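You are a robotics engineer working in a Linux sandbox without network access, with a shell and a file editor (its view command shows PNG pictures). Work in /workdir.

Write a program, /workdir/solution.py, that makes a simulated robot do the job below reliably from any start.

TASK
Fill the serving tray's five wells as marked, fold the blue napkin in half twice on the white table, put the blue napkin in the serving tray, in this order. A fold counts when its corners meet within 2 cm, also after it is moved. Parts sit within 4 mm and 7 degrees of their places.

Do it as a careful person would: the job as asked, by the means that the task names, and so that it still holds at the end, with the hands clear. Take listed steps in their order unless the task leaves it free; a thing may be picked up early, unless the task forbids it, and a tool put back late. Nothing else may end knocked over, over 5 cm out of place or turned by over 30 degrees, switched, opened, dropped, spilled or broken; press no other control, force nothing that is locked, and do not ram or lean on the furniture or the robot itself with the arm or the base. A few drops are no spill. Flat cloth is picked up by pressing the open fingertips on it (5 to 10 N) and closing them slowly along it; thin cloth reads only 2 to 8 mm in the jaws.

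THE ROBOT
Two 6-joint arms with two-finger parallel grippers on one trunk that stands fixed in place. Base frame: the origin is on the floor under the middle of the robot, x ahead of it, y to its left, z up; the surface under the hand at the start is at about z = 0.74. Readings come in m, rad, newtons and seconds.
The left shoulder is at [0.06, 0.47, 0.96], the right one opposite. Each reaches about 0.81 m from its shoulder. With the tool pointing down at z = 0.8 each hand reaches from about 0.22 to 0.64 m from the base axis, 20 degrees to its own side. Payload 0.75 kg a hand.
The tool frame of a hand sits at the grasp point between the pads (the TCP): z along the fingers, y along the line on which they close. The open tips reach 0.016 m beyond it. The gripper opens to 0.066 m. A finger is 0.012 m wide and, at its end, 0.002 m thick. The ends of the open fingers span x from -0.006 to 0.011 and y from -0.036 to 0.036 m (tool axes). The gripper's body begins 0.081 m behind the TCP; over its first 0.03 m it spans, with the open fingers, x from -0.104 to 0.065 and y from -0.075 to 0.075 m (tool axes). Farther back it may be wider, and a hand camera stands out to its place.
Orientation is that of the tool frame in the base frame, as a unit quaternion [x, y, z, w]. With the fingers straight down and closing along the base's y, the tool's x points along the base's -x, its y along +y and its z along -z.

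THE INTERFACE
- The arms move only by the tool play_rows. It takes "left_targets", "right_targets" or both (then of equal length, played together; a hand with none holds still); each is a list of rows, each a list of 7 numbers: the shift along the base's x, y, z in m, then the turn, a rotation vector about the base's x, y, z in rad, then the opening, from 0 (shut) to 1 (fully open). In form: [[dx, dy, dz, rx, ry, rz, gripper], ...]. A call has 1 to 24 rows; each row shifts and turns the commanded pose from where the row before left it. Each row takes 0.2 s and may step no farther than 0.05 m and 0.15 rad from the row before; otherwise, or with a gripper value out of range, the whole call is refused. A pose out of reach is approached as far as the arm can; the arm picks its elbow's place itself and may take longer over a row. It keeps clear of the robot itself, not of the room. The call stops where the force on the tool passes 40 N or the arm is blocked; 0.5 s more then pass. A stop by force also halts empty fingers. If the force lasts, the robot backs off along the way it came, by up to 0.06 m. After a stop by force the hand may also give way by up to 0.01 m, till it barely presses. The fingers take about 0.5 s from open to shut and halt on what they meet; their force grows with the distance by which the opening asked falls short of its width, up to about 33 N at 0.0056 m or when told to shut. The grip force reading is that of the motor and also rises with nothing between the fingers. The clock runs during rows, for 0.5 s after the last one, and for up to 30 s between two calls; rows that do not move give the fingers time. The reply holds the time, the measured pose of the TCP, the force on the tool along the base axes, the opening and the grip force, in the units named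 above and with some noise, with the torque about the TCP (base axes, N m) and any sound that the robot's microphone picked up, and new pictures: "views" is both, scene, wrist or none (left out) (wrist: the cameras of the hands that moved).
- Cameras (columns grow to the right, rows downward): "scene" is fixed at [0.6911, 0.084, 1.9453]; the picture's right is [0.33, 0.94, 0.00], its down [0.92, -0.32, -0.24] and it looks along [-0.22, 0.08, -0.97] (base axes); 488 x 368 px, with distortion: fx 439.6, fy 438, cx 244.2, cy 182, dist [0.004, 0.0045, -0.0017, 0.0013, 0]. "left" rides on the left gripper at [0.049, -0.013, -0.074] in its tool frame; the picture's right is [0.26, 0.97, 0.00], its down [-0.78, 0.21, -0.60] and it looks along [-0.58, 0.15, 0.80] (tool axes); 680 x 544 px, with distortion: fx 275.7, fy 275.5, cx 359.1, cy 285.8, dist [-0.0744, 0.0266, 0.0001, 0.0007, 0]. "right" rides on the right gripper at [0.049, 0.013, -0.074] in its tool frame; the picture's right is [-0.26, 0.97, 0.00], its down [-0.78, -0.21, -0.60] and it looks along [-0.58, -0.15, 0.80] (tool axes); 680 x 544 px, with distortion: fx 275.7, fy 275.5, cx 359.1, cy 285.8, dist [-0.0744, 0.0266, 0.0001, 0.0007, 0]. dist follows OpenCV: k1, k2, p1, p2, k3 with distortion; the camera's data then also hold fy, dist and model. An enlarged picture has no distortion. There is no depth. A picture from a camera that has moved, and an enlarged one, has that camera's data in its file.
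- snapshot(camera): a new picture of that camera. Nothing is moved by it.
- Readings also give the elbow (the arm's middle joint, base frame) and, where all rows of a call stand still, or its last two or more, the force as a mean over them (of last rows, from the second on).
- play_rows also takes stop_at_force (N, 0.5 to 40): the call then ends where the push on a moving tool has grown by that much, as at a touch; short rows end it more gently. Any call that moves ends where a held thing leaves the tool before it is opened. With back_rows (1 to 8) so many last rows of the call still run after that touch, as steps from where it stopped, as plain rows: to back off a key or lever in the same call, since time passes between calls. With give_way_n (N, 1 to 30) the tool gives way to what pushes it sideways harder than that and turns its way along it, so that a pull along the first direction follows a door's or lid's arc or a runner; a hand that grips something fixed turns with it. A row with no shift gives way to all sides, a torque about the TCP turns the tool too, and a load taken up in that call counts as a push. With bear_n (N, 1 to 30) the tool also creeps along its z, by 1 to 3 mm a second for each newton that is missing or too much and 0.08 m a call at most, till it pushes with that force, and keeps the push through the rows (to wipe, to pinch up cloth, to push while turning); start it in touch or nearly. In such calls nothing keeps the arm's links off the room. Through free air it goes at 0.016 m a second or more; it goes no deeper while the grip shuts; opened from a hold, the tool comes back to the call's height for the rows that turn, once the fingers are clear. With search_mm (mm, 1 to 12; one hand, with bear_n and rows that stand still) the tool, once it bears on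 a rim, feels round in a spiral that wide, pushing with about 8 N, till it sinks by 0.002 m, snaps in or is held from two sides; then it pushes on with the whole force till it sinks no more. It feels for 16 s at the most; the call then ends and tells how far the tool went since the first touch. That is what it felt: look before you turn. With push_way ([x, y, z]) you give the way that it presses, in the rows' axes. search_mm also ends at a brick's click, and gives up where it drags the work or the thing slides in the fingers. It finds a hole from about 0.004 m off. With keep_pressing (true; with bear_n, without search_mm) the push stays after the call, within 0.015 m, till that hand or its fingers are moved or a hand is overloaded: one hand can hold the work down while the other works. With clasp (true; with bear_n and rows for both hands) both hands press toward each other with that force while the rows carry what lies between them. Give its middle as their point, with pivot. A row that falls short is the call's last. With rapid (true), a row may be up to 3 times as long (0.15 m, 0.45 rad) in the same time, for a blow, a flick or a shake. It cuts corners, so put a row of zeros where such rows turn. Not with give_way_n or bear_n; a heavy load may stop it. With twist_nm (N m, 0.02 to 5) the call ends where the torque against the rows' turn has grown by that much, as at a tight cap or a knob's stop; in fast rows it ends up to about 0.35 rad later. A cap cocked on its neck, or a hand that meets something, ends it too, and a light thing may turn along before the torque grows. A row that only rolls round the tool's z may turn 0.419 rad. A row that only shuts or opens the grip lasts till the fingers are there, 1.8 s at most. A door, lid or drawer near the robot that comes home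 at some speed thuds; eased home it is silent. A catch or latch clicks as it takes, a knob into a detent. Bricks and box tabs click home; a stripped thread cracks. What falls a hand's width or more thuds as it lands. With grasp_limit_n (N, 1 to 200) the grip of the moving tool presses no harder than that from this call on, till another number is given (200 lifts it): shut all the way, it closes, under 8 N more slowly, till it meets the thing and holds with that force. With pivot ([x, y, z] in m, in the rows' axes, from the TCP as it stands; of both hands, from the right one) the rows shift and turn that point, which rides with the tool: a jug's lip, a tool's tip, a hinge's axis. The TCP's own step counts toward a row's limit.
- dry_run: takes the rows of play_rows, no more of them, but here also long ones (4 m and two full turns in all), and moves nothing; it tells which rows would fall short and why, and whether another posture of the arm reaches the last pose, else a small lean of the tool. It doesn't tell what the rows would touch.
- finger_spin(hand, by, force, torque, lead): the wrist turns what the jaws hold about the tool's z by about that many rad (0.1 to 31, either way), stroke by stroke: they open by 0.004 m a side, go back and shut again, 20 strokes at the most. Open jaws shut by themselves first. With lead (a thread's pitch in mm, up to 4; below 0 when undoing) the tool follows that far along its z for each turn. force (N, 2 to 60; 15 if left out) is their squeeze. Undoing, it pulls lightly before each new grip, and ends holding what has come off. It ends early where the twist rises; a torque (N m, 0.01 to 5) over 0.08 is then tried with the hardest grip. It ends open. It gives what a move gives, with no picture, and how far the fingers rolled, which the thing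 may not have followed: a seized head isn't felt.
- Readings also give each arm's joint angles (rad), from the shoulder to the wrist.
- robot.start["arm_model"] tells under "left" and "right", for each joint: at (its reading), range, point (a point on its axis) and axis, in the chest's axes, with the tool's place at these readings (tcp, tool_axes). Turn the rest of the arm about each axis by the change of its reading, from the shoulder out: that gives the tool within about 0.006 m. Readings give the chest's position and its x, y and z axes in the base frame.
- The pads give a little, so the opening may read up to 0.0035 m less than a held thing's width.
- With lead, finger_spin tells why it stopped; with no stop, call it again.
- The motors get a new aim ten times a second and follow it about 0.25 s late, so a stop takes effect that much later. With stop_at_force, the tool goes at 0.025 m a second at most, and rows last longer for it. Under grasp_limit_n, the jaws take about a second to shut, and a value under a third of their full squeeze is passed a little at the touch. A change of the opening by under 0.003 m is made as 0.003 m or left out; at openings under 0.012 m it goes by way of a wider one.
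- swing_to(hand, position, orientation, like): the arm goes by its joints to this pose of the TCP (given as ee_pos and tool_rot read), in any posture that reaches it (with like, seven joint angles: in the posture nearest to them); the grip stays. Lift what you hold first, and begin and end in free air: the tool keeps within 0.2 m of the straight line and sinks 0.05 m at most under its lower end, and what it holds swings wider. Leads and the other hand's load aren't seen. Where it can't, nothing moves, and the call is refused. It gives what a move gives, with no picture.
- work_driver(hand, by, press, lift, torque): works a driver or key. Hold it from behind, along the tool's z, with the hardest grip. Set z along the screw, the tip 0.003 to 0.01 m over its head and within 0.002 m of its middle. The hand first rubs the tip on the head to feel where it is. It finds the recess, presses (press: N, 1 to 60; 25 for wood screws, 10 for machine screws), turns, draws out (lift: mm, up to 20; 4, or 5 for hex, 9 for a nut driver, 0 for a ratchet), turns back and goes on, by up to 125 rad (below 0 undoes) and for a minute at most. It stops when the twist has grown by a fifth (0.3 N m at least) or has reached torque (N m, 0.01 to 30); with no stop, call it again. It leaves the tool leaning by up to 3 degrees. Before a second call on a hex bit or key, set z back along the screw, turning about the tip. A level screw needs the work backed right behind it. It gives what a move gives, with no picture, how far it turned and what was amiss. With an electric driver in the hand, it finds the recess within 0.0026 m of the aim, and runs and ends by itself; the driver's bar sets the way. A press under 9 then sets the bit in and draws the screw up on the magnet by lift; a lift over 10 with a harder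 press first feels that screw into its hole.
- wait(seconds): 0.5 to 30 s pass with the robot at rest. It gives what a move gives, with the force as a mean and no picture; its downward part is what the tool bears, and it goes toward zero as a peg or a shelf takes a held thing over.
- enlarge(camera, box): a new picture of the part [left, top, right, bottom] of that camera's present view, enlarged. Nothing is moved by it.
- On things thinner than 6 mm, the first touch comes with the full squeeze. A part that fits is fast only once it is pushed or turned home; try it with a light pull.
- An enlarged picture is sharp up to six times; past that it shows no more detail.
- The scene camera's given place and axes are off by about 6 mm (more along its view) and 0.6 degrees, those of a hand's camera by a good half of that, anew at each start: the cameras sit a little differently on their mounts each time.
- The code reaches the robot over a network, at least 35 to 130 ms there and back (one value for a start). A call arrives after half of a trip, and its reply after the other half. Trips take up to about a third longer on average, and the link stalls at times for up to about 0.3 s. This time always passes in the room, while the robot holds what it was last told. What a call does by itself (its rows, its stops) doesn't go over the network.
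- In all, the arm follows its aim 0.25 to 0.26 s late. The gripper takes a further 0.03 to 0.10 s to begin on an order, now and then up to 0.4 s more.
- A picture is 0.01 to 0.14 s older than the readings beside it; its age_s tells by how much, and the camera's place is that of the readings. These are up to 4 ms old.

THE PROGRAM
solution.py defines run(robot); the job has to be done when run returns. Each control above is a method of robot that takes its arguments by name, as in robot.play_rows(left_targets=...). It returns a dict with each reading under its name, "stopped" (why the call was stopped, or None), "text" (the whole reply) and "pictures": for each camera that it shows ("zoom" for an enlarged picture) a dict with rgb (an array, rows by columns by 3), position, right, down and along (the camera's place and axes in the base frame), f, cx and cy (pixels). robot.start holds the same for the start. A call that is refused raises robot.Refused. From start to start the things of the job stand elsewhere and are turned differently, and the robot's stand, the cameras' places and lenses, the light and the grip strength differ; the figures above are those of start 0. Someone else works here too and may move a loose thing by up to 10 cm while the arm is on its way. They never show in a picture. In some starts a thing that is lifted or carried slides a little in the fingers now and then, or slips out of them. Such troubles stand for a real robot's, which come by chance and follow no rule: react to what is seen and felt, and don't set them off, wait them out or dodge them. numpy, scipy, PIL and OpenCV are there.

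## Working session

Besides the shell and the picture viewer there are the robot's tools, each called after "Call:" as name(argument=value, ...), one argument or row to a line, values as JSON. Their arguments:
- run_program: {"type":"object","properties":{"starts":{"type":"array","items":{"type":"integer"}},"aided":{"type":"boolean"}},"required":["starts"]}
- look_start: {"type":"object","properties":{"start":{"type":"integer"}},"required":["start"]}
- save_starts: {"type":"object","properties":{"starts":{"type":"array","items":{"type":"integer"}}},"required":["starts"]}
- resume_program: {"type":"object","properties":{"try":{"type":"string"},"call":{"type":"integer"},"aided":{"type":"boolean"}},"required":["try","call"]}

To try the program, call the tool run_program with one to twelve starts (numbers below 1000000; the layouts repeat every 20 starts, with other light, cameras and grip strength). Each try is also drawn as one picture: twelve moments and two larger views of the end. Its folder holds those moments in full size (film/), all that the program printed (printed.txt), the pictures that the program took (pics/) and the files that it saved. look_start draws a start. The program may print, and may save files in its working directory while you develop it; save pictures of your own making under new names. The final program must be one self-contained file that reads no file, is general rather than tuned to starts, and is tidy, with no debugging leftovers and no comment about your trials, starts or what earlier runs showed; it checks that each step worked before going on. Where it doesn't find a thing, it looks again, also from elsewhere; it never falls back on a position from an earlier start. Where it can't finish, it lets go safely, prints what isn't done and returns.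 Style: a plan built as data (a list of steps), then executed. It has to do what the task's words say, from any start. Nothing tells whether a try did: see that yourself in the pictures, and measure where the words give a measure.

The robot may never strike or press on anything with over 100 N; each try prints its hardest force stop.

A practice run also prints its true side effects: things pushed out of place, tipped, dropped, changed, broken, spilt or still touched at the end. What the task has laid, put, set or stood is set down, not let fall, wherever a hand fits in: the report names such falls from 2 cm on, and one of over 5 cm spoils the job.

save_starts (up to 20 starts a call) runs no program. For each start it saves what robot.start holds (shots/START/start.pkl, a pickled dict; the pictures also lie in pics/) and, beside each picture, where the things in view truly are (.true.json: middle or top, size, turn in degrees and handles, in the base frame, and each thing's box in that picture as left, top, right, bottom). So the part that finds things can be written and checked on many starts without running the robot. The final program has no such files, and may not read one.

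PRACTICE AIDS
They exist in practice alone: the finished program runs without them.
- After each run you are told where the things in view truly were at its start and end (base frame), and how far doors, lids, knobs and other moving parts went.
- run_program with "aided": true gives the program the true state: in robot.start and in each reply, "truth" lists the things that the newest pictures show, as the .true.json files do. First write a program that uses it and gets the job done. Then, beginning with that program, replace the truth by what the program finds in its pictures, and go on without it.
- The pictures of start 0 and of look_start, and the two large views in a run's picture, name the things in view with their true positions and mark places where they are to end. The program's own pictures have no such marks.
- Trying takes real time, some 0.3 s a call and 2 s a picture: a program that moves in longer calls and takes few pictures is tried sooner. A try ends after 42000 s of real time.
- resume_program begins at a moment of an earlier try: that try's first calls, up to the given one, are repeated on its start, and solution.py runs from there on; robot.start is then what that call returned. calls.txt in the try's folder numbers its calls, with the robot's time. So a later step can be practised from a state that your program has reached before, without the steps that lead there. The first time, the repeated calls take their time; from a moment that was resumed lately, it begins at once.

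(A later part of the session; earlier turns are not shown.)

```bash
cd /workdir && wc -l src/*.py dev/e17.py && cat dev/build.sh && cat src/z_dev.py && cat dev/e17.py
```

```text
  250 src/a_geom.py
  425 src/b_arm.py
  165 src/c_cloth_see.py
  164 src/d_tray_see.py
  313 src/e_fill.py
  331 src/f_fold.py
   91 src/g_carry.py
   68 src/z_dev.py
   13 dev/e17.py
 1820 total
#!/bin/bash
cd /workdir; cat src/[a-y]_*.py src/z_dev.py "$@" > solution.py; python3 -m py_compile solution.py && python3 -c "
import runpy; m=runpy.run_path('solution.py'); assert 'run' in m and 'trial' in m; print('built')"


# ---- development aids
import time, os, pickle
np.set_printoptions(precision=1, suppress=True, linewidth=200)
T0 = time.time()
CALLS = [0]
TRUTH = {}
LOG = open("log.txt", "w") if "runs" in os.getcwd() else None
def say(*a): print(*a, file=LOG, flush=True)
def note(*a): say("   ", *a)
def trace(body, reply, plans):
    odd = [l for l in reply["text"].split("\n") if not l.startswith(("left_", "right_", "chest", "t:")) and "joints allow" not in l]
    o = f'[{CALLS[0]}] t={reply["t"]:.1f} ({time.time()-T0:.0f})'
    for arm in plans: o += f' | {arm.name[0]} {1e3*arm.tool[:3,3]} e{1e3*gap(arm.aim,arm.reading)[:3]} F{arm.force.round()} w{1e3*arm.width:.1f}'
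    say(o, *odd, reply["stopped"] or "")
class Spy:
    def __init__(s, robot):
        s._r = robot; s.start = robot.start; s.Refused = robot.Refused; s.log = [("start", {}, robot.start)]; s._see(robot.start)
    def _see(s, r):
        seen = set()
        for t in r.get("truth") or []:
            if t["name"] not in seen: TRUTH[t["name"]] = t; seen.add(t["name"])
    def __getattr__(s, name):
        def call(**k):
            r = getattr(s._r, name)(**k); CALLS[0] += 1; s._see(r)
            if LOG: pickle.dump((name, k, {a: b for a, b in r.items() if a != "pictures"}), open("calls.pkl", "ab"))
            return r
        return call
def nap(tag=""):
    t = TRUTH.get("blue napkin")
    if t is None: return
    c = np.array(t["own_corners"]); d = lambda i, j: round(1e3 * np.linalg.norm(c[i] - c[j]))
    say("    NAPKIN", tag, (1e3 * c).round().astype(int).tolist(), t["top_z"], t["lies_open"], "d03 d12 d01 d23 d02 d13", d(0, 3), d(1, 2), d(0, 1), d(2, 3), d(0, 2), d(1, 3)); return c
def start_number():
    import re
    return int(re.search(r"start(\d+)", os.getcwd()).group(1))
V = {}
SEEN = [np.eye(3)[:2]]
def corners(): return np.array(TRUTH["blue napkin"]["own_corners"])
def seen_corners():
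    c = corners(); return np.c_[np.c_[c[:, :2], np.ones(4)] @ SEEN[0].T, c[:, 2]]
def similar(a, b):
    a, b = a @ [1, 1j], b @ [1, 1j]; k = np.vdot(a - a.mean(), b - b.mean()) / np.vdot(a - a.mean(), a - a.mean()); t = b.mean() - k * a.mean()
    return np.array([[k.real, -k.imag, t.real], [k.imag, k.real, t.imag]])
def map_truth(weave):
    if not TRUTH: return
    seen = weave.at(HALF_SIDE * np.array([-1, -1, 1, 1]), HALF_SIDE * np.array([1, -1, -1, 1]))[:, :2]
    SEEN[0] = similar(corners()[:, :2], seen)
    note("truth map residual", 1e3 * (seen_corners()[:, :2] - seen).ravel())
def ints(x): return np.round(1e3 * np.asarray(x)).astype(int).tolist()
def state(tag, arm, goal, frame):
    if not TRUTH: return
    axes = frame[:3, :3].T
    say("AT", tag, "tip off", ints(axes @ (lower_tip(arm) - goal)), "corners from goal", ints((seen_corners() - on_table(goal)) @ axes.T), "top", TRUTH["blue napkin"]["top_z"], "w", round(1e3 * arm.width, 1))
def spread(tag, frame=np.eye(4)):
    if not TRUTH: return
    c = seen_corners(); w = np.linalg.norm(c[:, None] - c, axis=2).max()
    say("SPREAD", tag, round(1e3 * w), ints((c - on_table(c[1:3].mean(0))) @ frame[:3, :3]), "at", ints(c[1:3].mean(0)[:2]), "top", TRUTH["blue napkin"]["top_z"], TRUTH["blue napkin"]["lies_open"])
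def hands(body):
    B = np.r_[HAND_BOXES, [[[-0.027, -0.06, -0.068], [0.027, 0.06, -0.04]]]]; P = np.concatenate([grid(*np.linspace(lo, hi, 5).T) for lo, hi in B]); a, b = body.left.tool, body.right.tool
    note("hands", round(1e3 * min(box_distance(apply(inverse(a) @ b, P), B), box_distance(apply(inverse(b) @ a, P), B))), ints(apply(b, TIP) - apply(a, TIP)), np.degrees(body.left.angles[3:]).round(), np.degrees(body.right.angles[3:]).round())
def run(robot):
    try: trial(robot)
    except Trouble as t: say("TROUBLE", t)
    except Exception:
        import traceback; say("CRASH", traceback.format_exc())
        if LOG is None: raise
STARTS = [0, 1, 3, 4, 6, 7, 9, 10, 14, 17, 18, 19]
def trial(robot):
    s = start_number(); body = Body(Spy(robot)); k = STARTS.index(s % 20); tray = Tray()
    V.update({"shift": (0.0, -0.003)[k % 2], "pin": (3, 3, 5, 3, 3, 0)[k % 6], "low": (0.005, 0.007, 0.005, 0.007, 0.005, 0.004)[k % 6], "from": 0.042, "depth": 0.023,
              "deep": (0.026, 0.031)[k // 2 % 2], "across": (0.016, 0.02)[k // 4 % 2], "tail": 0.034, "open_r": 0.044, "more": 0.005})
    say("VARIANT", V)
    for step in make_plan():
        say("STEP", step.what, CALLS[0])
        try: step.action(body, tray, *step.things)
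        except Trouble as t:
            if step.action is not fill_well: raise
            say("TROUBLE", t)
    say("DONE")
```

```bash
cd /workdir && cat src/b_arm.py
```

```text
# ---------------------------------------------------------------- the arms

FULL_OPENING = 0.066
TIP = np.array([0.0035, 0.0, 0.016])
FINGER_OUTLINE = np.array([[0.01593, 0.01748, -0.02], [0.00856, 0.0005, 0.01757],
                           [-0.00134, 0.00007, 0.01647], [-0.02433, 0.00638, -0.048]])
FINGER_LOOK = (1.0, 0.9, 0.9, 0.0)
MOVING_JOINTS = [0, 1, 3, 4, 5, 6]
LONGEST_SPAN = 0.586


class Trouble(Exception):
    """A step did not work out."""


def finger_outlines(width):
    return [(FINGER_OUTLINE + [0, width / 2, 0]) * [1, side, 1] for side in (-1, 1)]


def finger_edges(width):
    edges = Edges()
    for outline in finger_outlines(width):
        for index, count in enumerate((14, 5, 20)):
            ends = outline[index:index + 2]
            edges += Edges.line(*(ends if outline[0, 1] > 0 else ends[::-1]), FINGER_LOOK, count)
    return edges


class Arm:
    """One arm: its kinematics, and what the pictures have shown of how its tool truly lies.

    The error of the readings is put down to offsets of the six joints, of the tool on the wrist, and of the whole arm
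    in the scene camera's frame. Each fitted hand picture refines these offsets.
    """

    SPREAD = np.r_[0.012, 0.012, 0.015, 0.03, 0.025, 0.04, [0.001] * 3, 0.004, 0.004, 0.01, 0.015, 0.015, 0.002, 0.012]
    UNEXPLAINED = np.r_[[0.001] * 3, [0.003] * 3]

    def __init__(self, name, start):
        self.name, self.hand = name, 1 if name == "right" else -1
        model = start["arm_model"][name]
        chest = pose(start["chest position"], np.array(start["chest axes"]).T)
        self.joint_points = apply(chest, np.array(model["point"])[MOVING_JOINTS])
        self.joint_axes = unit(np.array(model["axis"])[MOVING_JOINTS] @ chest[:3, :3].T)
        self.rest_angles = np.array(model["at"])[MOVING_JOINTS]
        self.limits = np.array(model["range"])[MOVING_JOINTS]
        self.rest_tool = chest @ pose(model["tcp"], Rotation.from_matrix(np.array(model["tool_axes"]).T).as_matrix())
        self.shoulder = self.joint_points[1]
        self.wrist = apply(inverse(self.rest_tool), self.joint_points[4])
        self.offsets = np.zeros(len(self.SPREAD))
        self.covariance = np.diag(self.SPREAD ** 2)
        self.extra = np.zeros(6)
        self.read(start)
        self.senses = np.zeros(6)
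        self.restart(nudged(self.reading, 0.85 * self.lead(self.angles)))
        self.opening = min(self.width, FULL_OPENING)
        self.mount = inverse(self.reading) @ View(start["pictures"][name]).camera
        self.mount_share = 0.5

    def read(self, reply):
        name = self.name
        self.reading = pose(reply[name + "_ee_pos"], Rotation.from_quat(reply[name + "_tool_rot"]).as_matrix())
        self.angles = np.array(reply[name + "_joint angles"])[MOVING_JOINTS]
        self.width = reply[name + "_width"]
        self.force = np.array(reply.get(name + "_mean force", reply[name + "_contact_force"]))
        self.torque = np.array(reply[name + "_wrist_torque"])

    def restart(self, command):
        """Takes note that the robot holds this command and has come to rest."""
        self.command, self.aim, self.trim = command, self.reading, np.zeros(6)

    def correct(self):
        """Takes what the arm has fallen short of its aim as something to make up for in the next short moves."""
        self.trim, self.aim = self.trim + gap(self.reading, self.aim), self.reading

    def lead(self, angles):
        """How far the command has to be ahead of the reading to make up for weight and for the joints' friction."""
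        tool, slopes = self.kinematics(angles)
        lever = -slopes[2] - np.cross(slopes[3:].T, tool[:3, :3] @ self.wrist)[:, 2]
        sag = [0, 3.02 * lever[1] - 0.23, 0.98 * lever[2] + 0.21, 0, 0.04 - 2.24 * slopes[2, 4], 0]
        slack = np.array([0.25, 0.03 + 1.46 * lever[1], 0.47, 0.12, 0.08, 0.32])
        return slopes @ np.radians(0.9 * slack * self.senses - sag)

    def rows(self, plan, plain):
        """The rows of play_rows for a list of readings with their openings, and the command after each of them.

        Plain rows keep the lead as it is. A row that moves the fingers gets a small shift, or it would wait for them.
        """
        rows, commands, aim, angles, opening = [], [self.command], self.aim, self.angles_for(self.aim), self.opening
        for reading, width in plan:
            if plain:
                command = nudged(reading, gap(self.aim, self.command))
            else:
                before, angles = angles, self.angles_for(reading)
                self.senses = np.clip(self.senses + wrap(angles - before) / 0.001, -1, 1)
                self.trim *= np.exp(-np.linalg.norm(gap(aim, reading)[:3]) / 0.1)
                command = nudged(reading, self.lead(angles) + self.trim)
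            step = gap(commands[-1], command)
            if len(plan) > 2 and width != opening and np.linalg.norm(step[:2]) < 0.00095:
                step[:2] += unit(reading[:2, 0]) * np.copysign(0.001, step[:2] @ reading[:2, 0])
            step /= max(1.0, np.linalg.norm(step[:3]) / 0.0495, np.linalg.norm(step[3:]) / 0.148)
            rows.append([*step.tolist(), float(np.clip(width / FULL_OPENING, 0, 1))])
            commands.append(nudged(commands[-1], step))
            aim, opening = reading, width
        return rows, commands[1:]

    def kinematics(self, angles):
        """The tool's pose at these joint angles, and how it moves with each of them."""
        frame, axes, points = np.eye(4), [], []
        for axis, point, change in zip(self.joint_axes, self.joint_points, angles - self.rest_angles):
            axes.append(frame[:3, :3] @ axis)
            points.append(apply(frame, point))
            rotation = cv2.Rodrigues(axis * change)[0]
            frame = frame @ pose(point - rotation @ point, rotation)
        tool = frame @ self.rest_tool
        return tool, np.r_[np.cross(axes, tool[:3, 3] - points).T, np.transpose(axes)]

    def angles_for(self, tool, wrist=None):
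        """The joint angles that give this pose, with the elbow up and the wrist bent down (1), up (-1) or as it is."""
        reach = apply(tool, self.wrist) - self.shoulder
        rest_reach = self.joint_points[4] - self.shoulder
        swing = wrap(heading(reach) - heading(rest_reach)) * self.joint_axes[0, 2]
        angles = np.r_[self.rest_angles[0] + swing, 0.3, 1.6, 0.0, 1.2, 0.0]
        angles[5] = turn_vector(tool[:3, :3] @ self.kinematics(angles)[0][:3, :3].T) @ self.kinematics(angles)[1][3:, 5]
        for _ in range(14):
            reached, slopes = self.kinematics(angles)
            step = np.linalg.solve(slopes.T @ slopes + 1e-5 * np.eye(6), slopes.T @ gap(reached, tool))
            angles = angles + step / max(1.0, 2.5 * abs(step).max())
            if abs(step).max() < 2e-4:
                break
        if angles[4] * (wrist or self.angles[4]) < 0:
            angles[3:] = angles[3:] * [1, -1, 1] + [np.pi, 0, np.pi]
        return np.r_[angles[:3], wrap(angles[3:])]

    def bring(self, angles, joints, point, target):
        """Changes these three of the angles till the point, given in the tool's frame, is at the target."""
        for _ in range(5):
            tool, slopes = self.kinematics(angles)
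            moves = slopes[:3, joints] + np.cross(slopes[3:, joints].T, tool[:3, :3] @ point).T
            angles[joints] += np.linalg.solve(moves.T @ moves + 1e-5 * np.eye(3), moves.T @ (target - apply(tool, point)))
        return self.kinematics(angles)[0]

    def wrist_way(self, angles, wrist_angles, tips):
        """Readings that take the fingertips through these points while the wrist's joints turn evenly to these angles."""
        angles, way = angles.copy(), []
        for tip, wrist in zip(tips, np.linspace(angles[3:], wrist_angles, len(tips) + 1)[1:]):
            angles[3:] = wrist
            way.append(self.bring(angles, [0, 1, 2], TIP, tip))
        return way

    def span(self, tool):
        """How far the arm is stretched; a wrist below the shoulder counts for more, as the shoulder nears its stop."""
        reach = apply(tool, self.wrist) - self.shoulder - self.shift
        return np.linalg.norm(reach) + 0.28 * max(0.0, -reach[2])

    @property
    def shift(self):
        """Where the base's origin lies by the scene camera's reckoning."""
        return self.offsets[12:15]

    def bearing(self, point):
        return heading(point - self.shoulder)

    def reaches(self, tool, spare=0.0):
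        if self.span(tool) > LONGEST_SPAN - spare:
            return False
        angles = self.angles_for(tool)
        return bool((angles > self.limits[:, 0] + 0.12).all() and (angles < self.limits[:, 1] - 0.12).all())

    def leaning(self, tool, axis=None, spare=0.0):
        """This pose, leant about the fingertips (and about the axis, if given) just enough to be in reach."""
        tip = apply(tool, TIP)
        axis = np.cross(UP, level(self.bearing(tip))) if axis is None else axis
        options = [nudged(tool, np.r_[0, 0, 0, axis * angle * way], tip)
                   for angle in np.arange(0, 1.0, 0.01) for way in (1, -1)]
        fitting = [option for option in options if self.span(option) <= LONGEST_SPAN - spare]
        return fitting[0] if fitting else min(options, key=self.span)

    def effects(self, reading, angles):
        """How each of the offsets shifts and turns the tool."""
        axes = np.kron(np.eye(2), reading[:3, :3])
        about_up = np.r_[np.cross(UP, reading[:3, 3] - [0.5, 0.1, 0]), UP]
        return np.c_[self.kinematics(angles)[1], axes, np.eye(6)[:, :3], about_up]

    @property
    def tool(self):
        """Where the tool truly is."""
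        return nudged(self.reading, self.effects(self.reading, self.angles) @ self.offsets + self.extra)

    @property
    def aim_tool(self):
        """Where the tool would truly be, had it reached its aim."""
        return nudged(self.tool, gap(self.reading, self.aim))

    def reading_for(self, tool, wrist=None):
        """The reading at which the tool truly has this pose."""
        error = self.effects(tool, self.angles_for(tool, wrist)) @ self.offsets + self.extra
        return nudged(tool, -error)

    def find_mount(self, view):
        """Finds where the hand camera sits on the tool from the outline of the fingers."""
        edges = finger_edges(self.width)
        across, along = np.arange(-0.010, 0.0101, 0.0014), np.arange(-0.018, 0.0181, 0.003)
        shifts = grid(across, across, along) @ self.mount[:3, :3].T
        rough = best_camera(view, edges, self.mount, np.zeros(3), np.c_[shifts, 0 * shifts], 4)
        spread = np.r_[[0.006] * 3, [0.005] * 3]
        fit = Fit(view, lambda x: edges, lambda x: nudged(self.mount, x * spread), gap(self.mount, rough) / spread)
        if fit.share > self.mount_share and fit.count > 40:
            self.mount, self.mount_share = nudged(self.mount, fit.x * spread), fit.share

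    def view(self, picture):
        """A hand picture with the camera's true pose as far as known, and the fingers marked as hiding the rest."""
        view = View(picture)
        if self.mount_share < 0.75 and self.width > 0.06:
            self.find_mount(view)
        view.camera = self.tool @ self.mount
        for back, tip, far_tip, root in finger_outlines(self.width):
            outline = np.r_[np.linspace(tip + 1.8 * (back - tip), tip, 8),
                            np.linspace(far_tip, far_tip + 1.3 * (root - far_tip), 8)]
            pixels = view.project(outline, self.mount)
            border = view.size[0] * (tip[1] > 0)
            rest = [[pixels[-1, 0], 2 * view.size[1]], [border, 2 * view.size[1]], [border, pixels[0, 1]]]
            cv2.fillPoly(view.hidden, [np.r_[pixels, rest].astype(np.int32)], 1)
        view.hidden = cv2.dilate(view.hidden, np.ones((5, 5)))
        return view

    def take_bearings(self, view, edges_from, loose=0.0, least=50):
        """Refines the offsets from known edges in a hand picture; edges_from(eye) gives those seen from there.

        The thing with these edges may have slid by about the distance loose. Returns how it has moved, or None if
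        the edges are not found.
        """
        effects = self.effects(self.reading, self.angles)
        root = np.linalg.cholesky(self.covariance)
        expected = effects @ self.offsets
        tool = nudged(self.reading, expected)
        slides = loose * np.eye(6)[:, [0, 1, 5]] * [1, 1, 3]
        steps = np.c_[effects @ root, np.diag(self.UNEXPLAINED), slides]
        camera, guess = tool @ self.mount, np.zeros(steps.shape[1])
        edges = edges_from(camera[:3, 3])
        doubt = np.linalg.norm(steps, axis=1)
        rough = camera
        if doubt[3:].max() > 0.02 or doubt[:3].max() > 0.006:
            shifts, turns = np.arange(-0.036, 0.0361, 0.006), np.arange(-0.12, 0.121, 0.03)
            rough = best_camera(view, edges, camera, tool[:3, 3], grid(shifts, shifts, [0], [0], [0], turns), 5)
        if doubt[3:].max() > 0.012 or doubt[:3].max() > 0.003:
            shifts, turns = np.array([-0.005, 0, 0.005]), np.arange(-0.03, 0.031, 0.015)
            rough = best_camera(view, edges, rough, tool[:3, 3], grid(shifts, shifts, shifts, turns, turns, turns), 3)
            guess = np.linalg.pinv(steps) @ gap(tool, rough @ inverse(self.mount))
        fit = Fit(view, lambda x: edges, lambda x: nudged(self.reading, expected + steps @ x) @ self.mount, guess)
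        note("bearings", self.name, fit.count, round(fit.share, 2), round(np.linalg.norm(fit.x), 1), 1e3 * (steps @ fit.x), 1e3 * fit.x[-3:] * loose)
        if fit.count < least or fit.share < (0.4 if np.linalg.norm(fit.x) < 1.5 else 0.55) or np.linalg.norm(fit.x) > 6:
            return None
        size = len(self.offsets)
        self.offsets = self.offsets + root @ fit.x[:size]
        self.covariance = root @ fit.covariance[:size, :size] @ root.T + np.diag((0.01 * self.SPREAD) ** 2)
        self.extra = self.UNEXPLAINED * fit.x[size:size + 6]
        view.camera = self.tool @ self.mount
        return nudged(np.eye(4), -slides @ fit.x[-3:], self.tool[:3, 3])


def between(start, end, share):
    return nudged(start, share * gap(start, end))


def straight(start, end, step):
    """Poses from after start up to end, no farther apart than step."""
    way = gap(start, end)
    count = int(max(1, np.ceil(np.linalg.norm(way[:3]) / step), np.ceil(np.linalg.norm(way[3:]) / 0.14)))
    return [nudged(start, way * (index + 1) / count) for index in range(count)]


def raised(tool, height):
    return pose(tool[:3, 3] + UP * height, tool)


def tip_at(point, axes):
    """The tool pose that puts the middle between the fingertips at this point."""
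    return pose(point - axes[:3, :3] @ TIP, axes)


class Body:
    """The robot: moves its arms to true poses and takes its pictures."""

    def __init__(self, robot):
        self.robot = robot
        self.arms = {name: Arm(name, robot.start) for name in HANDS}
        self.left, self.right = self.arms["left"], self.arms["right"]
        self.overview = View(robot.start["pictures"]["scene"])
        self.scene_shift = np.zeros(3)
        self.pictures = {}
        for arm in self.arms.values():
            arm.view(robot.start["pictures"][arm.name])

    def play(self, ways, openings=None, **options):
        """Plays a list of readings for each arm, a row each; returns why the arms stopped early, if they did.

        An arm's opening is one number, reached gradually, or a list with one for each row. Where an arm falls a
        little short of a row, the remaining rows are played all the same.
        """
        count = max(len(way) for way in ways.values())
        plans = {}
        for arm, way in ways.items():
            opening = (openings or {}).get(arm, arm.opening)
            widths = opening if np.ndim(opening) else np.linspace(arm.opening, opening, count + 1)[1:]
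            plans[arm] = list(zip(way + way[-1:] * (count - len(way)), widths))
        done = 0
        while done < count:
            last = min(done + 24, count)
            parts = {arm: arm.rows(plan[done:last], "bear_n" in options) for arm, plan in plans.items()}
            reply = self.robot.play_rows(**{arm.name + "_targets": rows for arm, (rows, _) in parts.items()},
                                         **{key: options[key] for key in options if last == count or key != "views"})
            short = re.search(r"out of reach.*?row (\d+)", reply["text"])
            played = int(short.group(1)) if short else last - done
            done += played
            self.pictures = reply["pictures"]
            for arm in self.arms.values():
                arm.read(reply)
            for arm, plan in plans.items():
                (arm.aim, arm.opening), arm.command = plan[done - 1], parts[arm][1][played - 1]
            trace(self, reply, plans)
            astray = max(np.linalg.norm(gap(arm.reading, arm.aim)[:3]) for arm in plans)
            for arm in plans:
                if reply["stopped"] or "bear_n" in options or f"{arm.name} hand out of" in reply["text"]:
                    arm.restart(arm.reading)
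            if reply["stopped"]:
                return reply["stopped"]
            if short and astray > 0.04:
                raise Trouble("a pose is out of the arm's reach")
        return None

    def route(self, arm, tools, step):
        """Readings that lead through these true poses; a wide turn goes the way round that the wrist allows."""
        way = [arm.aim]
        for tool in tools:
            ends = way[-1], arm.reading_for(tool)
            angles = [arm.angles_for(end) for end in ends]
            stages = int(abs(angles[1][5] - angles[0][5]) // 1.8) * 2
            for share in np.arange(1, stages) / max(stages, 1):
                turned = arm.kinematics(angles[0] + share * (angles[1] - angles[0]))[0]
                way += straight(way[-1], pose(between(*ends, share)[:3, 3], turned), step)
            way += straight(way[-1], ends[1], step)
        return way[1:]

    def move(self, goals, openings=None, step=0.04, rest=0, **options):
        """Moves each arm through its true pose or list of them; the arms start together."""
        ways = {arm: self.route(arm, goal if isinstance(goal, list) else [goal], step) for arm, goal in goals.items()}
        return self.play({arm: way + way[-1:] * rest for arm, way in ways.items()}, openings, **options)

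    def glide(self, arm, tools, step, **options):
        """Moves through true poses near the straight wrist, in more rows where the joints have to turn fast."""
        coarse = [arm.aim] + self.route(arm, tools, step)
        changes = abs(np.diff([arm.angles_for(tool) for tool in coarse], axis=0)).max(1)
        way = [between(start, end, share) for start, end, change in zip(coarse, coarse[1:], changes)
               for share in np.linspace(0, 1, int(min(5, change // 0.22 + 1)) + 1)[1:]]
        stopped = self.play({arm: way + way[-1:]}, **options)
        arm.correct()
        return stopped

    def swing(self, arm, reading, wrist):
        """Goes by the joints to a reading, with the wrist bent down (1) or up (-1)."""
        angles = arm.angles_for(reading, wrist)
        arm.senses = np.clip(arm.senses + (angles - arm.angles) / 0.001, -1, 1)
        command = nudged(reading, arm.lead(angles))
        reply = self.robot.swing_to(hand=arm.name, position=command[:3, 3].tolist(),
                                    orientation=Rotation.from_matrix(command[:3, :3]).as_quat().tolist(),
                                    like=np.insert(angles, 2, 0.0).tolist())
        self.pictures = {}
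        arm.read(reply)
        arm.aim = reading
        trace(self, reply, [arm])
        arm.restart(arm.reading if reply["stopped"] else command)
        if reply["stopped"] or arm.angles[4] * wrist < 0:
            raise Trouble("the wrist did not turn over")

    def grip(self, openings, rows=1, **options):
        return self.play({arm: [arm.aim] * rows for arm in openings}, openings, **options)

    def travel(self, goals, openings=None, **options):
        """Moves through free air and notes how far each arm fell short."""
        stopped = self.move(goals, openings, rest=1, **options)
        if stopped:
            raise Trouble(f"an arm was stopped on its way ({stopped})")
        for arm in goals:
            arm.correct()

    def ease(self, arm, point, target, step=0.006, **options):
        """Brings a point of the tool's frame to a target near by, with the shoulder's lift and the wrist alone.

        The tool tilts a little, but no stiff joint has to turn back against its friction.
        """
        angles, start, shift = arm.angles_for(arm.aim), apply(arm.aim, point), target - apply(arm.aim_tool, point)
        shares = np.linspace(0, 1, int(np.linalg.norm(shift) / step) + 2)[1:]
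        way = [arm.bring(angles, [1, 3, 4], point, start + share * shift) for share in shares]
        stopped = self.play({arm: way + way[-1:]}, **options)
        arm.correct()
        return stopped

    def settle(self, goals, within=0.0015, tries=3):
        """Brings the arms to their true poses despite the joints' friction."""
        for _ in range(tries):
            self.travel(goals)
            goals = {arm: goal for arm, goal in goals.items() if np.linalg.norm(gap(arm.tool, goal)[:3]) > within}
            if not goals:
                break

    def hand_view(self, arm):
        """What the hand camera shows now."""
        if arm.name not in self.pictures:
            self.pictures.update(self.robot.snapshot(camera=arm.name)["pictures"])
        return arm.view(self.pictures[arm.name])

    def scene_view(self, points=None):
        """A new picture from the scene camera, enlarged round the points if there are any."""
        if points is None:
            view = View(self.robot.snapshot(camera="scene")["pictures"]["scene"])
        else:
            pixels = self.overview.project(points)
            low = np.clip(pixels.min(0), 0, self.overview.size - 20)
            high = np.clip(pixels.max(0), low + 20, self.overview.size)
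            view = View(self.robot.enlarge(camera="scene", box=[int(v) for v in (*low, *high)])["pictures"]["zoom"])
        view.camera[:3, 3] += self.scene_shift
        return view
```

```bash
cd /workdir && cat src/e_fill.py
```

```text
# ---------------------------------------------------------------- filling the wells

DOWN = [0, 0, -1]
PAD = np.array([0.0025, 0.0, 0.0])
CRUISE_Z = TABLE_Z + 0.138
PARKS = {"left": ([0.24, 0.56, 1.0], [0.12, 0.70, 1.0]), "right": ([0.24, -0.50, 1.0], [0.12, -0.66, 1.0])}
ROBOT_PLATE = np.array([[[-0.3, -0.7, 0.0], [0.19, 0.7, 0.84]]])
HAND_BOXES = np.array([[[-0.026, -0.076, -0.098], [0.026, 0.076, -0.068]], [[-0.106, -0.023, -0.135], [-0.03, 0.023, -0.092]],
                       [[0.02, -0.03, -0.088], [0.066, 0.03, -0.062]], [[-0.03, -0.03, -0.23], [0.03, 0.03, -0.098]]])
HAND_POINTS = np.concatenate([grid(*np.linspace(low, high, 5).T) for low, high in HAND_BOXES])


def hand_points(opening):
    """Points on the hand, in the tool's frame."""
    fingers = [(x, side * (opening / 2 + 0.003 + 0.34 * back), TIP[2] - back) for back in np.arange(0, 0.085, 0.007)
               for x in np.linspace(-0.002 - 0.35 * back, 0.009 + 0.2 * back, 3) for side in (-1, 1)]
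    return np.r_[HAND_POINTS, fingers]


def box_distance(points, boxes):
    beyond = np.maximum(boxes[:, 0] - points[:, None], points[:, None] - boxes[:, 1])
    return np.linalg.norm(np.maximum(beyond, 0), axis=2).min()


def cruising(arm, tool):
    """This pose, raised if need be till the hand clears all that stands on the table."""
    return arm.leaning(raised(tool, max(0.0, CRUISE_Z - tool[2, 3])), spare=0.008)


def park(body, arms, place=0):
    """Takes the hands out of the scene camera's way."""
    body.travel({arm: [cruising(arm, arm.tool), pose(PARKS[arm.name][place], pointing_down(-0.3 * arm.hand))] for arm in arms})


class Tray:
    """Where the tray stands and where the top of each part is; the parts' frames are kept in the tray's frame."""

    def __init__(self):
        self.frame, self.tops, self.seated = np.eye(4), {}, set()

    def top(self, part):
        return self.frame @ self.tops[part]

    def seat(self, part):
        """Where the part's top is when it stands in its well."""
        return self.frame @ pose([part.well_x, WELL_Y, WELL_FLOOR + part.height])

    def is_seated(self, view, part):
        top, match = refine_top(view, part, self.seat(part), np.eye(6)[:2], 0.006)
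        note("seated?", part.name, round(match, 2), 1e3 * gap(self.seat(part), top)[:2])
        return match > LEAST_MATCH and np.linalg.norm(gap(self.seat(part), top)[:2]) < 0.004

    def put(self, part, top):
        self.tops[part] = inverse(self.frame) @ top

    def survey(self, body):
        """Finds the tray and its parts from above, with the arms parked elsewhere if something is missing."""
        for place in range(2):
            park(body, body.arms.values(), place)
            rough = spot_tray(body.scene_view())
            view = body.scene_view(apply(rough, np.c_[CORNER_SIGNS * (TRAY_HALF + 0.04), np.zeros(4)]))
            found = fit_tray(view, rough)
            if found is None:
                continue
            self.frame, shift = found
            body.scene_shift += shift
            view.camera[:3, 3] += shift
            tops = {part: self.seat(part) for part in PARTS if self.is_seated(view, part)}
            self.seated = set(tops)
            for reach in (0.17, 0.28):
                missing = [part for part in PARTS if part not in tops]
                tops.update(spot_parts(view, missing, self.frame, reach, tops))
            self.tops = {part: inverse(self.frame) @ top for part, top in tops.items()}
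            if len(tops) == len(PARTS):
                break
        if not self.tops:
            raise Trouble("the tray and its parts are not in sight")
        return view

    def look(self, body, arm, loose=0.001):
        """The hand camera's picture, placed by the tray's edges in it; None if they are not where they should be."""
        view = body.hand_view(arm)
        for part in self.tops:
            ends = [apply(self.top(part), part.radius * ring(12) - UP * depth) for depth in (0, part.height)]
            cv2.fillConvexPoly(view.hidden, cv2.convexHull(view.project(np.concatenate(ends)).astype(np.int32)), 1)
        for slide in (loose, 0.004):
            moved = arm.take_bearings(view, lambda eye: tray_edges(apply(inverse(self.frame), eye)).moved(self.frame), slide, 25)
            if moved is not None:
                self.frame = moved @ self.frame
                return body.hand_view(arm)
        return None

    def clearance(self, points, apart=None):
        """How near these points come to the tray and the parts other than apart."""
        local = apply(inverse(self.frame), points)
        distances = [box_distance(local, TRAY_BOXES)]
        for part, top in self.tops.items():
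            if part != apart:
                beyond = np.c_[np.linalg.norm(local[:, :2] - top[:2, 3], axis=1) - part.radius, local[:, 2] - top[2, 3]]
                distances.append(np.linalg.norm(np.maximum(beyond, 0), axis=1).min())
        return min(distances)


def get_bearings(body, tray):
    """Finds the tray and the parts, learns how the left hand truly lies, and tells the two shakers apart."""
    arm, views = body.left, [tray.survey(body)]
    for turned, aside in ((-0.7, 0.03), (0.7, -0.03), (0.0, 0.06), (-1.4, -0.06)):
        middle = tray.frame[:3, 3] + UP * 0.165
        yaw = arm.bearing(middle) + turned
        over = arm.leaning(pose(middle + aside * np.cross(UP, level(arm.bearing(middle))), pointing_down(yaw)), spare=0.03)
        body.travel({arm: over}, {arm: FULL_OPENING}, views="wrist")
        views += filter(None, [tray.look(body, arm)])
        if len(views) > 2:
            break
    if len(views) < 2:
        raise Trouble("the left hand's camera does not find the tray")
    loose = [part for part in (PEPPER, SALT) if part in tray.tops and part not in tray.seated]
    lights = sorted((side_light(views, part, tray.top(part)), index) for index, part in enumerate(loose))
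    note("shakers", lights)
    if len(loose) == 2:
        tray.tops[PEPPER], tray.tops[SALT] = [tray.tops[loose[index]] for _, index in lights]
    elif loose and not tray.seated & {PEPPER, SALT}:
        tray.tops[SALT if lights[0][0] > 0.24 else PEPPER] = tray.tops.pop(loose[0])


def holding(part, top, axes):
    """The tool's pose when it holds the part whose top is there."""
    return pose(top[:3, 3] - UP * part.depth - axes[:3, :3] @ PAD, axes)


def wide_opening(part):
    return min(FULL_OPENING, 2 * part.radius + 0.022)


def choose_grips(arm, tray, part, tried):
    """The tool's axes for taking the part and for seating it: equally leant, in reach, clear, and with a good view.

    Those like the tried ones are shunned.
    """
    landmarks = apply(tray.frame, tray_edges(UP).points)

    def options(top, lean, opening):
        for yaw in np.radians(np.arange(0, 360, 12)):
            tool = holding(part, top, pointing_down(yaw, lean))
            if not arm.reaches(tool, 0.012):
                continue
            points = apply(tool, hand_points(opening))
            room = min(tray.clearance(points, part), box_distance(points, ROBOT_PLATE))
            seen = apply(inverse(tool @ arm.mount), landmarks)
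            in_view = (abs(seen[:, 0]) < 1.1 * seen[:, 2]) & (abs(seen[:, 1] + 0.6 * seen[:, 2]) < 0.4 * seen[:, 2])
            if room > 0.002:
                again = sum(np.linalg.norm(gap(tool, other)) < 0.3 for other in tried)
                yield 0.008 / min(room, 0.014) + 20 / (in_view.sum() + 8) + 0.4 * again, arm.angles_for(tool)[5], tool

    choices = []
    for lean in np.radians([0, 8, -8, 16, -16, 22, -22, 28, -28, 33, -33, 38, -38, 43, -43]):
        if choices and min(choice[0] for choice in choices) < 1.4 + 1.5 * abs(lean):
            break
        places = list(options(tray.seat(part), lean, 2 * part.radius + 0.008))
        for cost, roll, pick in options(tray.top(part), lean, wide_opening(part)) if places else ():
            choices += [(cost + more + 1.5 * abs(lean) + 0.2 * abs(end - roll) + 0.05 * abs(roll - arm.angles[5]), pick, place)
                        for more, end, place in places if abs(end - roll) < 2.2]
    if not choices:
        raise Trouble(f"there is no room to hold the {part.name}")
    cost, pick, place = min(choices, key=lambda choice: choice[0])
    note("grips", part.name, round(cost, 2), "lean", np.degrees(np.arccos(min(1, -pick[2, 2]))).round(), np.sign(pick[2, 0]), np.degrees([arm.angles_for(t)[5] for t in (pick, place)]),
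         "room", round(1e3 * tray.clearance(apply(pick, hand_points(wide_opening(part))), part)), round(1e3 * tray.clearance(apply(place, hand_points(2 * part.radius + 0.008)), part)))
    return pick, place


def take_part(body, tray, part, axes):
    """Grips the part where it stands; returns the frame of its top in the tool's frame, or None if that failed."""
    arm = body.left

    def over(height):
        return raised(holding(part, tray.top(part), axes), height + part.depth + TIP[2])

    def sight(*searches):
        view, top = tray.look(body, arm) or body.hand_view(arm), tray.top(part)
        for match, reach in searches:
            top, score = refine_top(view, part, top, np.eye(6)[:2], reach, match)
            note("sighted", part.name, round(score, 2), 1e3 * gap(tray.top(part), top)[:2], 1e3 * gap(holding(part, top, axes), arm.tool)[:3])
            if score < LEAST_MATCH:
                return False
        tray.put(part, top)
        return True

    body.travel({arm: [cruising(arm, arm.tool), cruising(arm, over(0.02)), over(0.02)]}, {arm: wide_opening(part)}, views="wrist")
    if not sight((top_match, 0.015)):
        return None
    if np.linalg.norm(gap(arm.tool, over(0.02))[:2]) > 0.006:
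        body.travel({arm: over(0.016)})
    body.ease(arm, PAD, apply(over(0.005), PAD), 0.012, views="wrist")
    if not sight((top_match, 0.005), (close_match, 0.003)):
        return None
    goal = apply(tray.top(part), -UP * part.depth)
    if not body.ease(arm, PAD, goal, 0.012) and apply(arm.tool, PAD)[2] < goal[2] + 0.005:
        body.grip({arm: 0.0}, rows=3, views="wrist")
        if abs(arm.width - 2 * part.radius + 0.001) < 0.005 and sight((close_match, 0.005)):
            return inverse(arm.tool) @ tray.top(part)
        body.grip({arm: wide_opening(part)})
    body.move({arm: raised(arm.tool, 0.04)}, step=0.02)
    return None


def carry_way(arm, tray, part, held, goal):
    """The lowest way to the goal on which the hand and the part in it clear the other things."""
    foot = apply(held, np.concatenate([part.radius * ring(12) - UP * share * part.height for share in (0.5, 1)]))
    points = np.r_[hand_points(arm.width), foot]
    for height in np.arange(goal[2, 3], goal[2, 3] + 0.09, 0.008):
        ends = [raised(tool, max(0.0, height - tool[2, 3])) for tool in (arm.tool, goal)]
        if min(tray.clearance(apply(tool, points), part) for tool in straight(*ends, 0.01)[:-1] or ends) > 0.012:
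            break
    return [*ends, goal]


def find_in_hand(view, part, top, across):
    """The frame of the held part's top, expected at top, with across the line on which the fingers close.

    None if the part has tilted or slid too far to be seated.
    """
    ways = np.array([[*np.cross(across, UP), 0, 0, 0], [*UP, 0, 0, 0], [0, 0, 0, *(25 * across)]])
    slid, best = refine_top(view, part, top, ways if part.wall else np.eye(6)[:2], 0.008, close_match)
    same, step = close_match(view, part, top, np.zeros((1, 6)), 0.0008)[0], gap(top, slid)
    note("in hand", round(same, 2), round(best, 2), 1e3 * step)
    if same > max(LEAST_MATCH, best - 0.15):
        return top
    slight = np.linalg.norm(step[3:]) < 0.06 if part.wall else np.linalg.norm(step[:2]) < 0.001
    return slid if slight and best > LEAST_MATCH else None


def seat_part(body, tray, part, held, axes):
    """Lowers the held part into its well and lets go; False, with the hand raised, if it slides or does not go in."""
    arm, depth = body.left, BLOCK_TOP - WELL_FLOOR

    def over_well():
        top = pose(tray.seat(part)[:3, 3] + UP * (depth + 0.018), axes[:3, :3] @ held[:3, :3])
        return nudged(top, np.r_[0, 0, 0, np.cross(top[:3, 2], UP)]) @ inverse(held)

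    def rim():
        return apply(tray.frame, [part.well_x, WELL_Y, BLOCK_TOP])

    def foot():
        """The place of the part's foot from the middle of the well's rim, by a look at both."""
        nonlocal held
        tray.put(part, arm.tool @ held)
        view = tray.look(body, arm) if arm.width > part.radius else None
        top = view and find_in_hand(view, part, arm.tool @ held, arm.tool[:3, 1])
        if top is None:
            raise Trouble(f"the {part.name} or the tray has moved")
        held = inverse(arm.tool) @ top
        note("foot", part.name, 1e3 * (apply(top, -UP * part.height) - rim()))
        return apply(top, -UP * part.height) - rim()

    def lower(height):
        body.ease(arm, apply(held, -UP * part.height), rim() + UP * height, 0.004, views="wrist")
        return foot()

    try:
        body.travel({arm: carry_way(arm, tray, part, held, over_well())}, step=0.03, views="wrist")
        if np.linalg.norm(foot()[:2]) > 0.006:
            body.travel({arm: over_well()})
        for height in (0.011, 0.006, 0.004, 0.003, 0.002):
            if np.linalg.norm(lower(height)[:2]) < 0.0008 and height < 0.01:
                break
        lower(-0.002)
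        if lower(-depth - 0.0015)[2] > 0.004 - depth:
            raise Trouble(f"the {part.name} is caught on the rim")
    except Trouble as trouble:
        note("NOT SEATED", trouble)
        body.move({arm: raised(arm.tool, 0.03)}, step=0.015)
        return False
    body.grip({arm: 2 * part.radius + 0.008}, rows=2)
    body.travel({arm: raised(arm.aim_tool, 0.045)}, step=0.015, views="wrist")
    tray.put(part, tray.seat(part))
    return True


def put_back(body, tray, part, held, grip):
    """Stands the held part where it was taken; grip is the tool's pose of that moment in the tray's frame."""
    arm = body.left
    if arm.width > part.radius and tray.look(body, arm) is None:
        tray.survey(body)
    if arm.width > part.radius:
        body.travel({arm: carry_way(arm, tray, part, held, raised(tray.frame @ grip, 0.045))}, step=0.03)
        body.travel({arm: raised(tray.frame @ grip, 0.012)}, step=0.015)
        body.grip({arm: 0.0}, rows=7, bear_n=2, push_way=DOWN)
    body.grip({arm: wide_opening(part)}, rows=4)
    body.move({arm: raised(arm.tool, 0.045)}, step=0.015)


def fill_well(body, tray, part):
    """Takes the part to its well; if it is not where it was seen, slides or is lost, it is sought and taken again."""
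    arm, tried = body.left, []
    for attempt in range(7):
        if attempt:
            get_bearings(body, tray)
        if part in tray.tops and part not in tray.seated:
            pick, place = choose_grips(arm, tray, part, tried)
            tried += [pick, place]
            held = take_part(body, tray, part, pick)
            if held is None:
                continue
            grip = inverse(tray.frame) @ arm.tool
            if not seat_part(body, tray, part, held, place):
                put_back(body, tray, part, held, grip)
            elif tray.is_seated(tray.look(body, arm) or body.hand_view(arm), part):
                tray.seated.add(part)
        if part in tray.seated:
            return
    raise Trouble(f"the {part.name} is not in its well")
```

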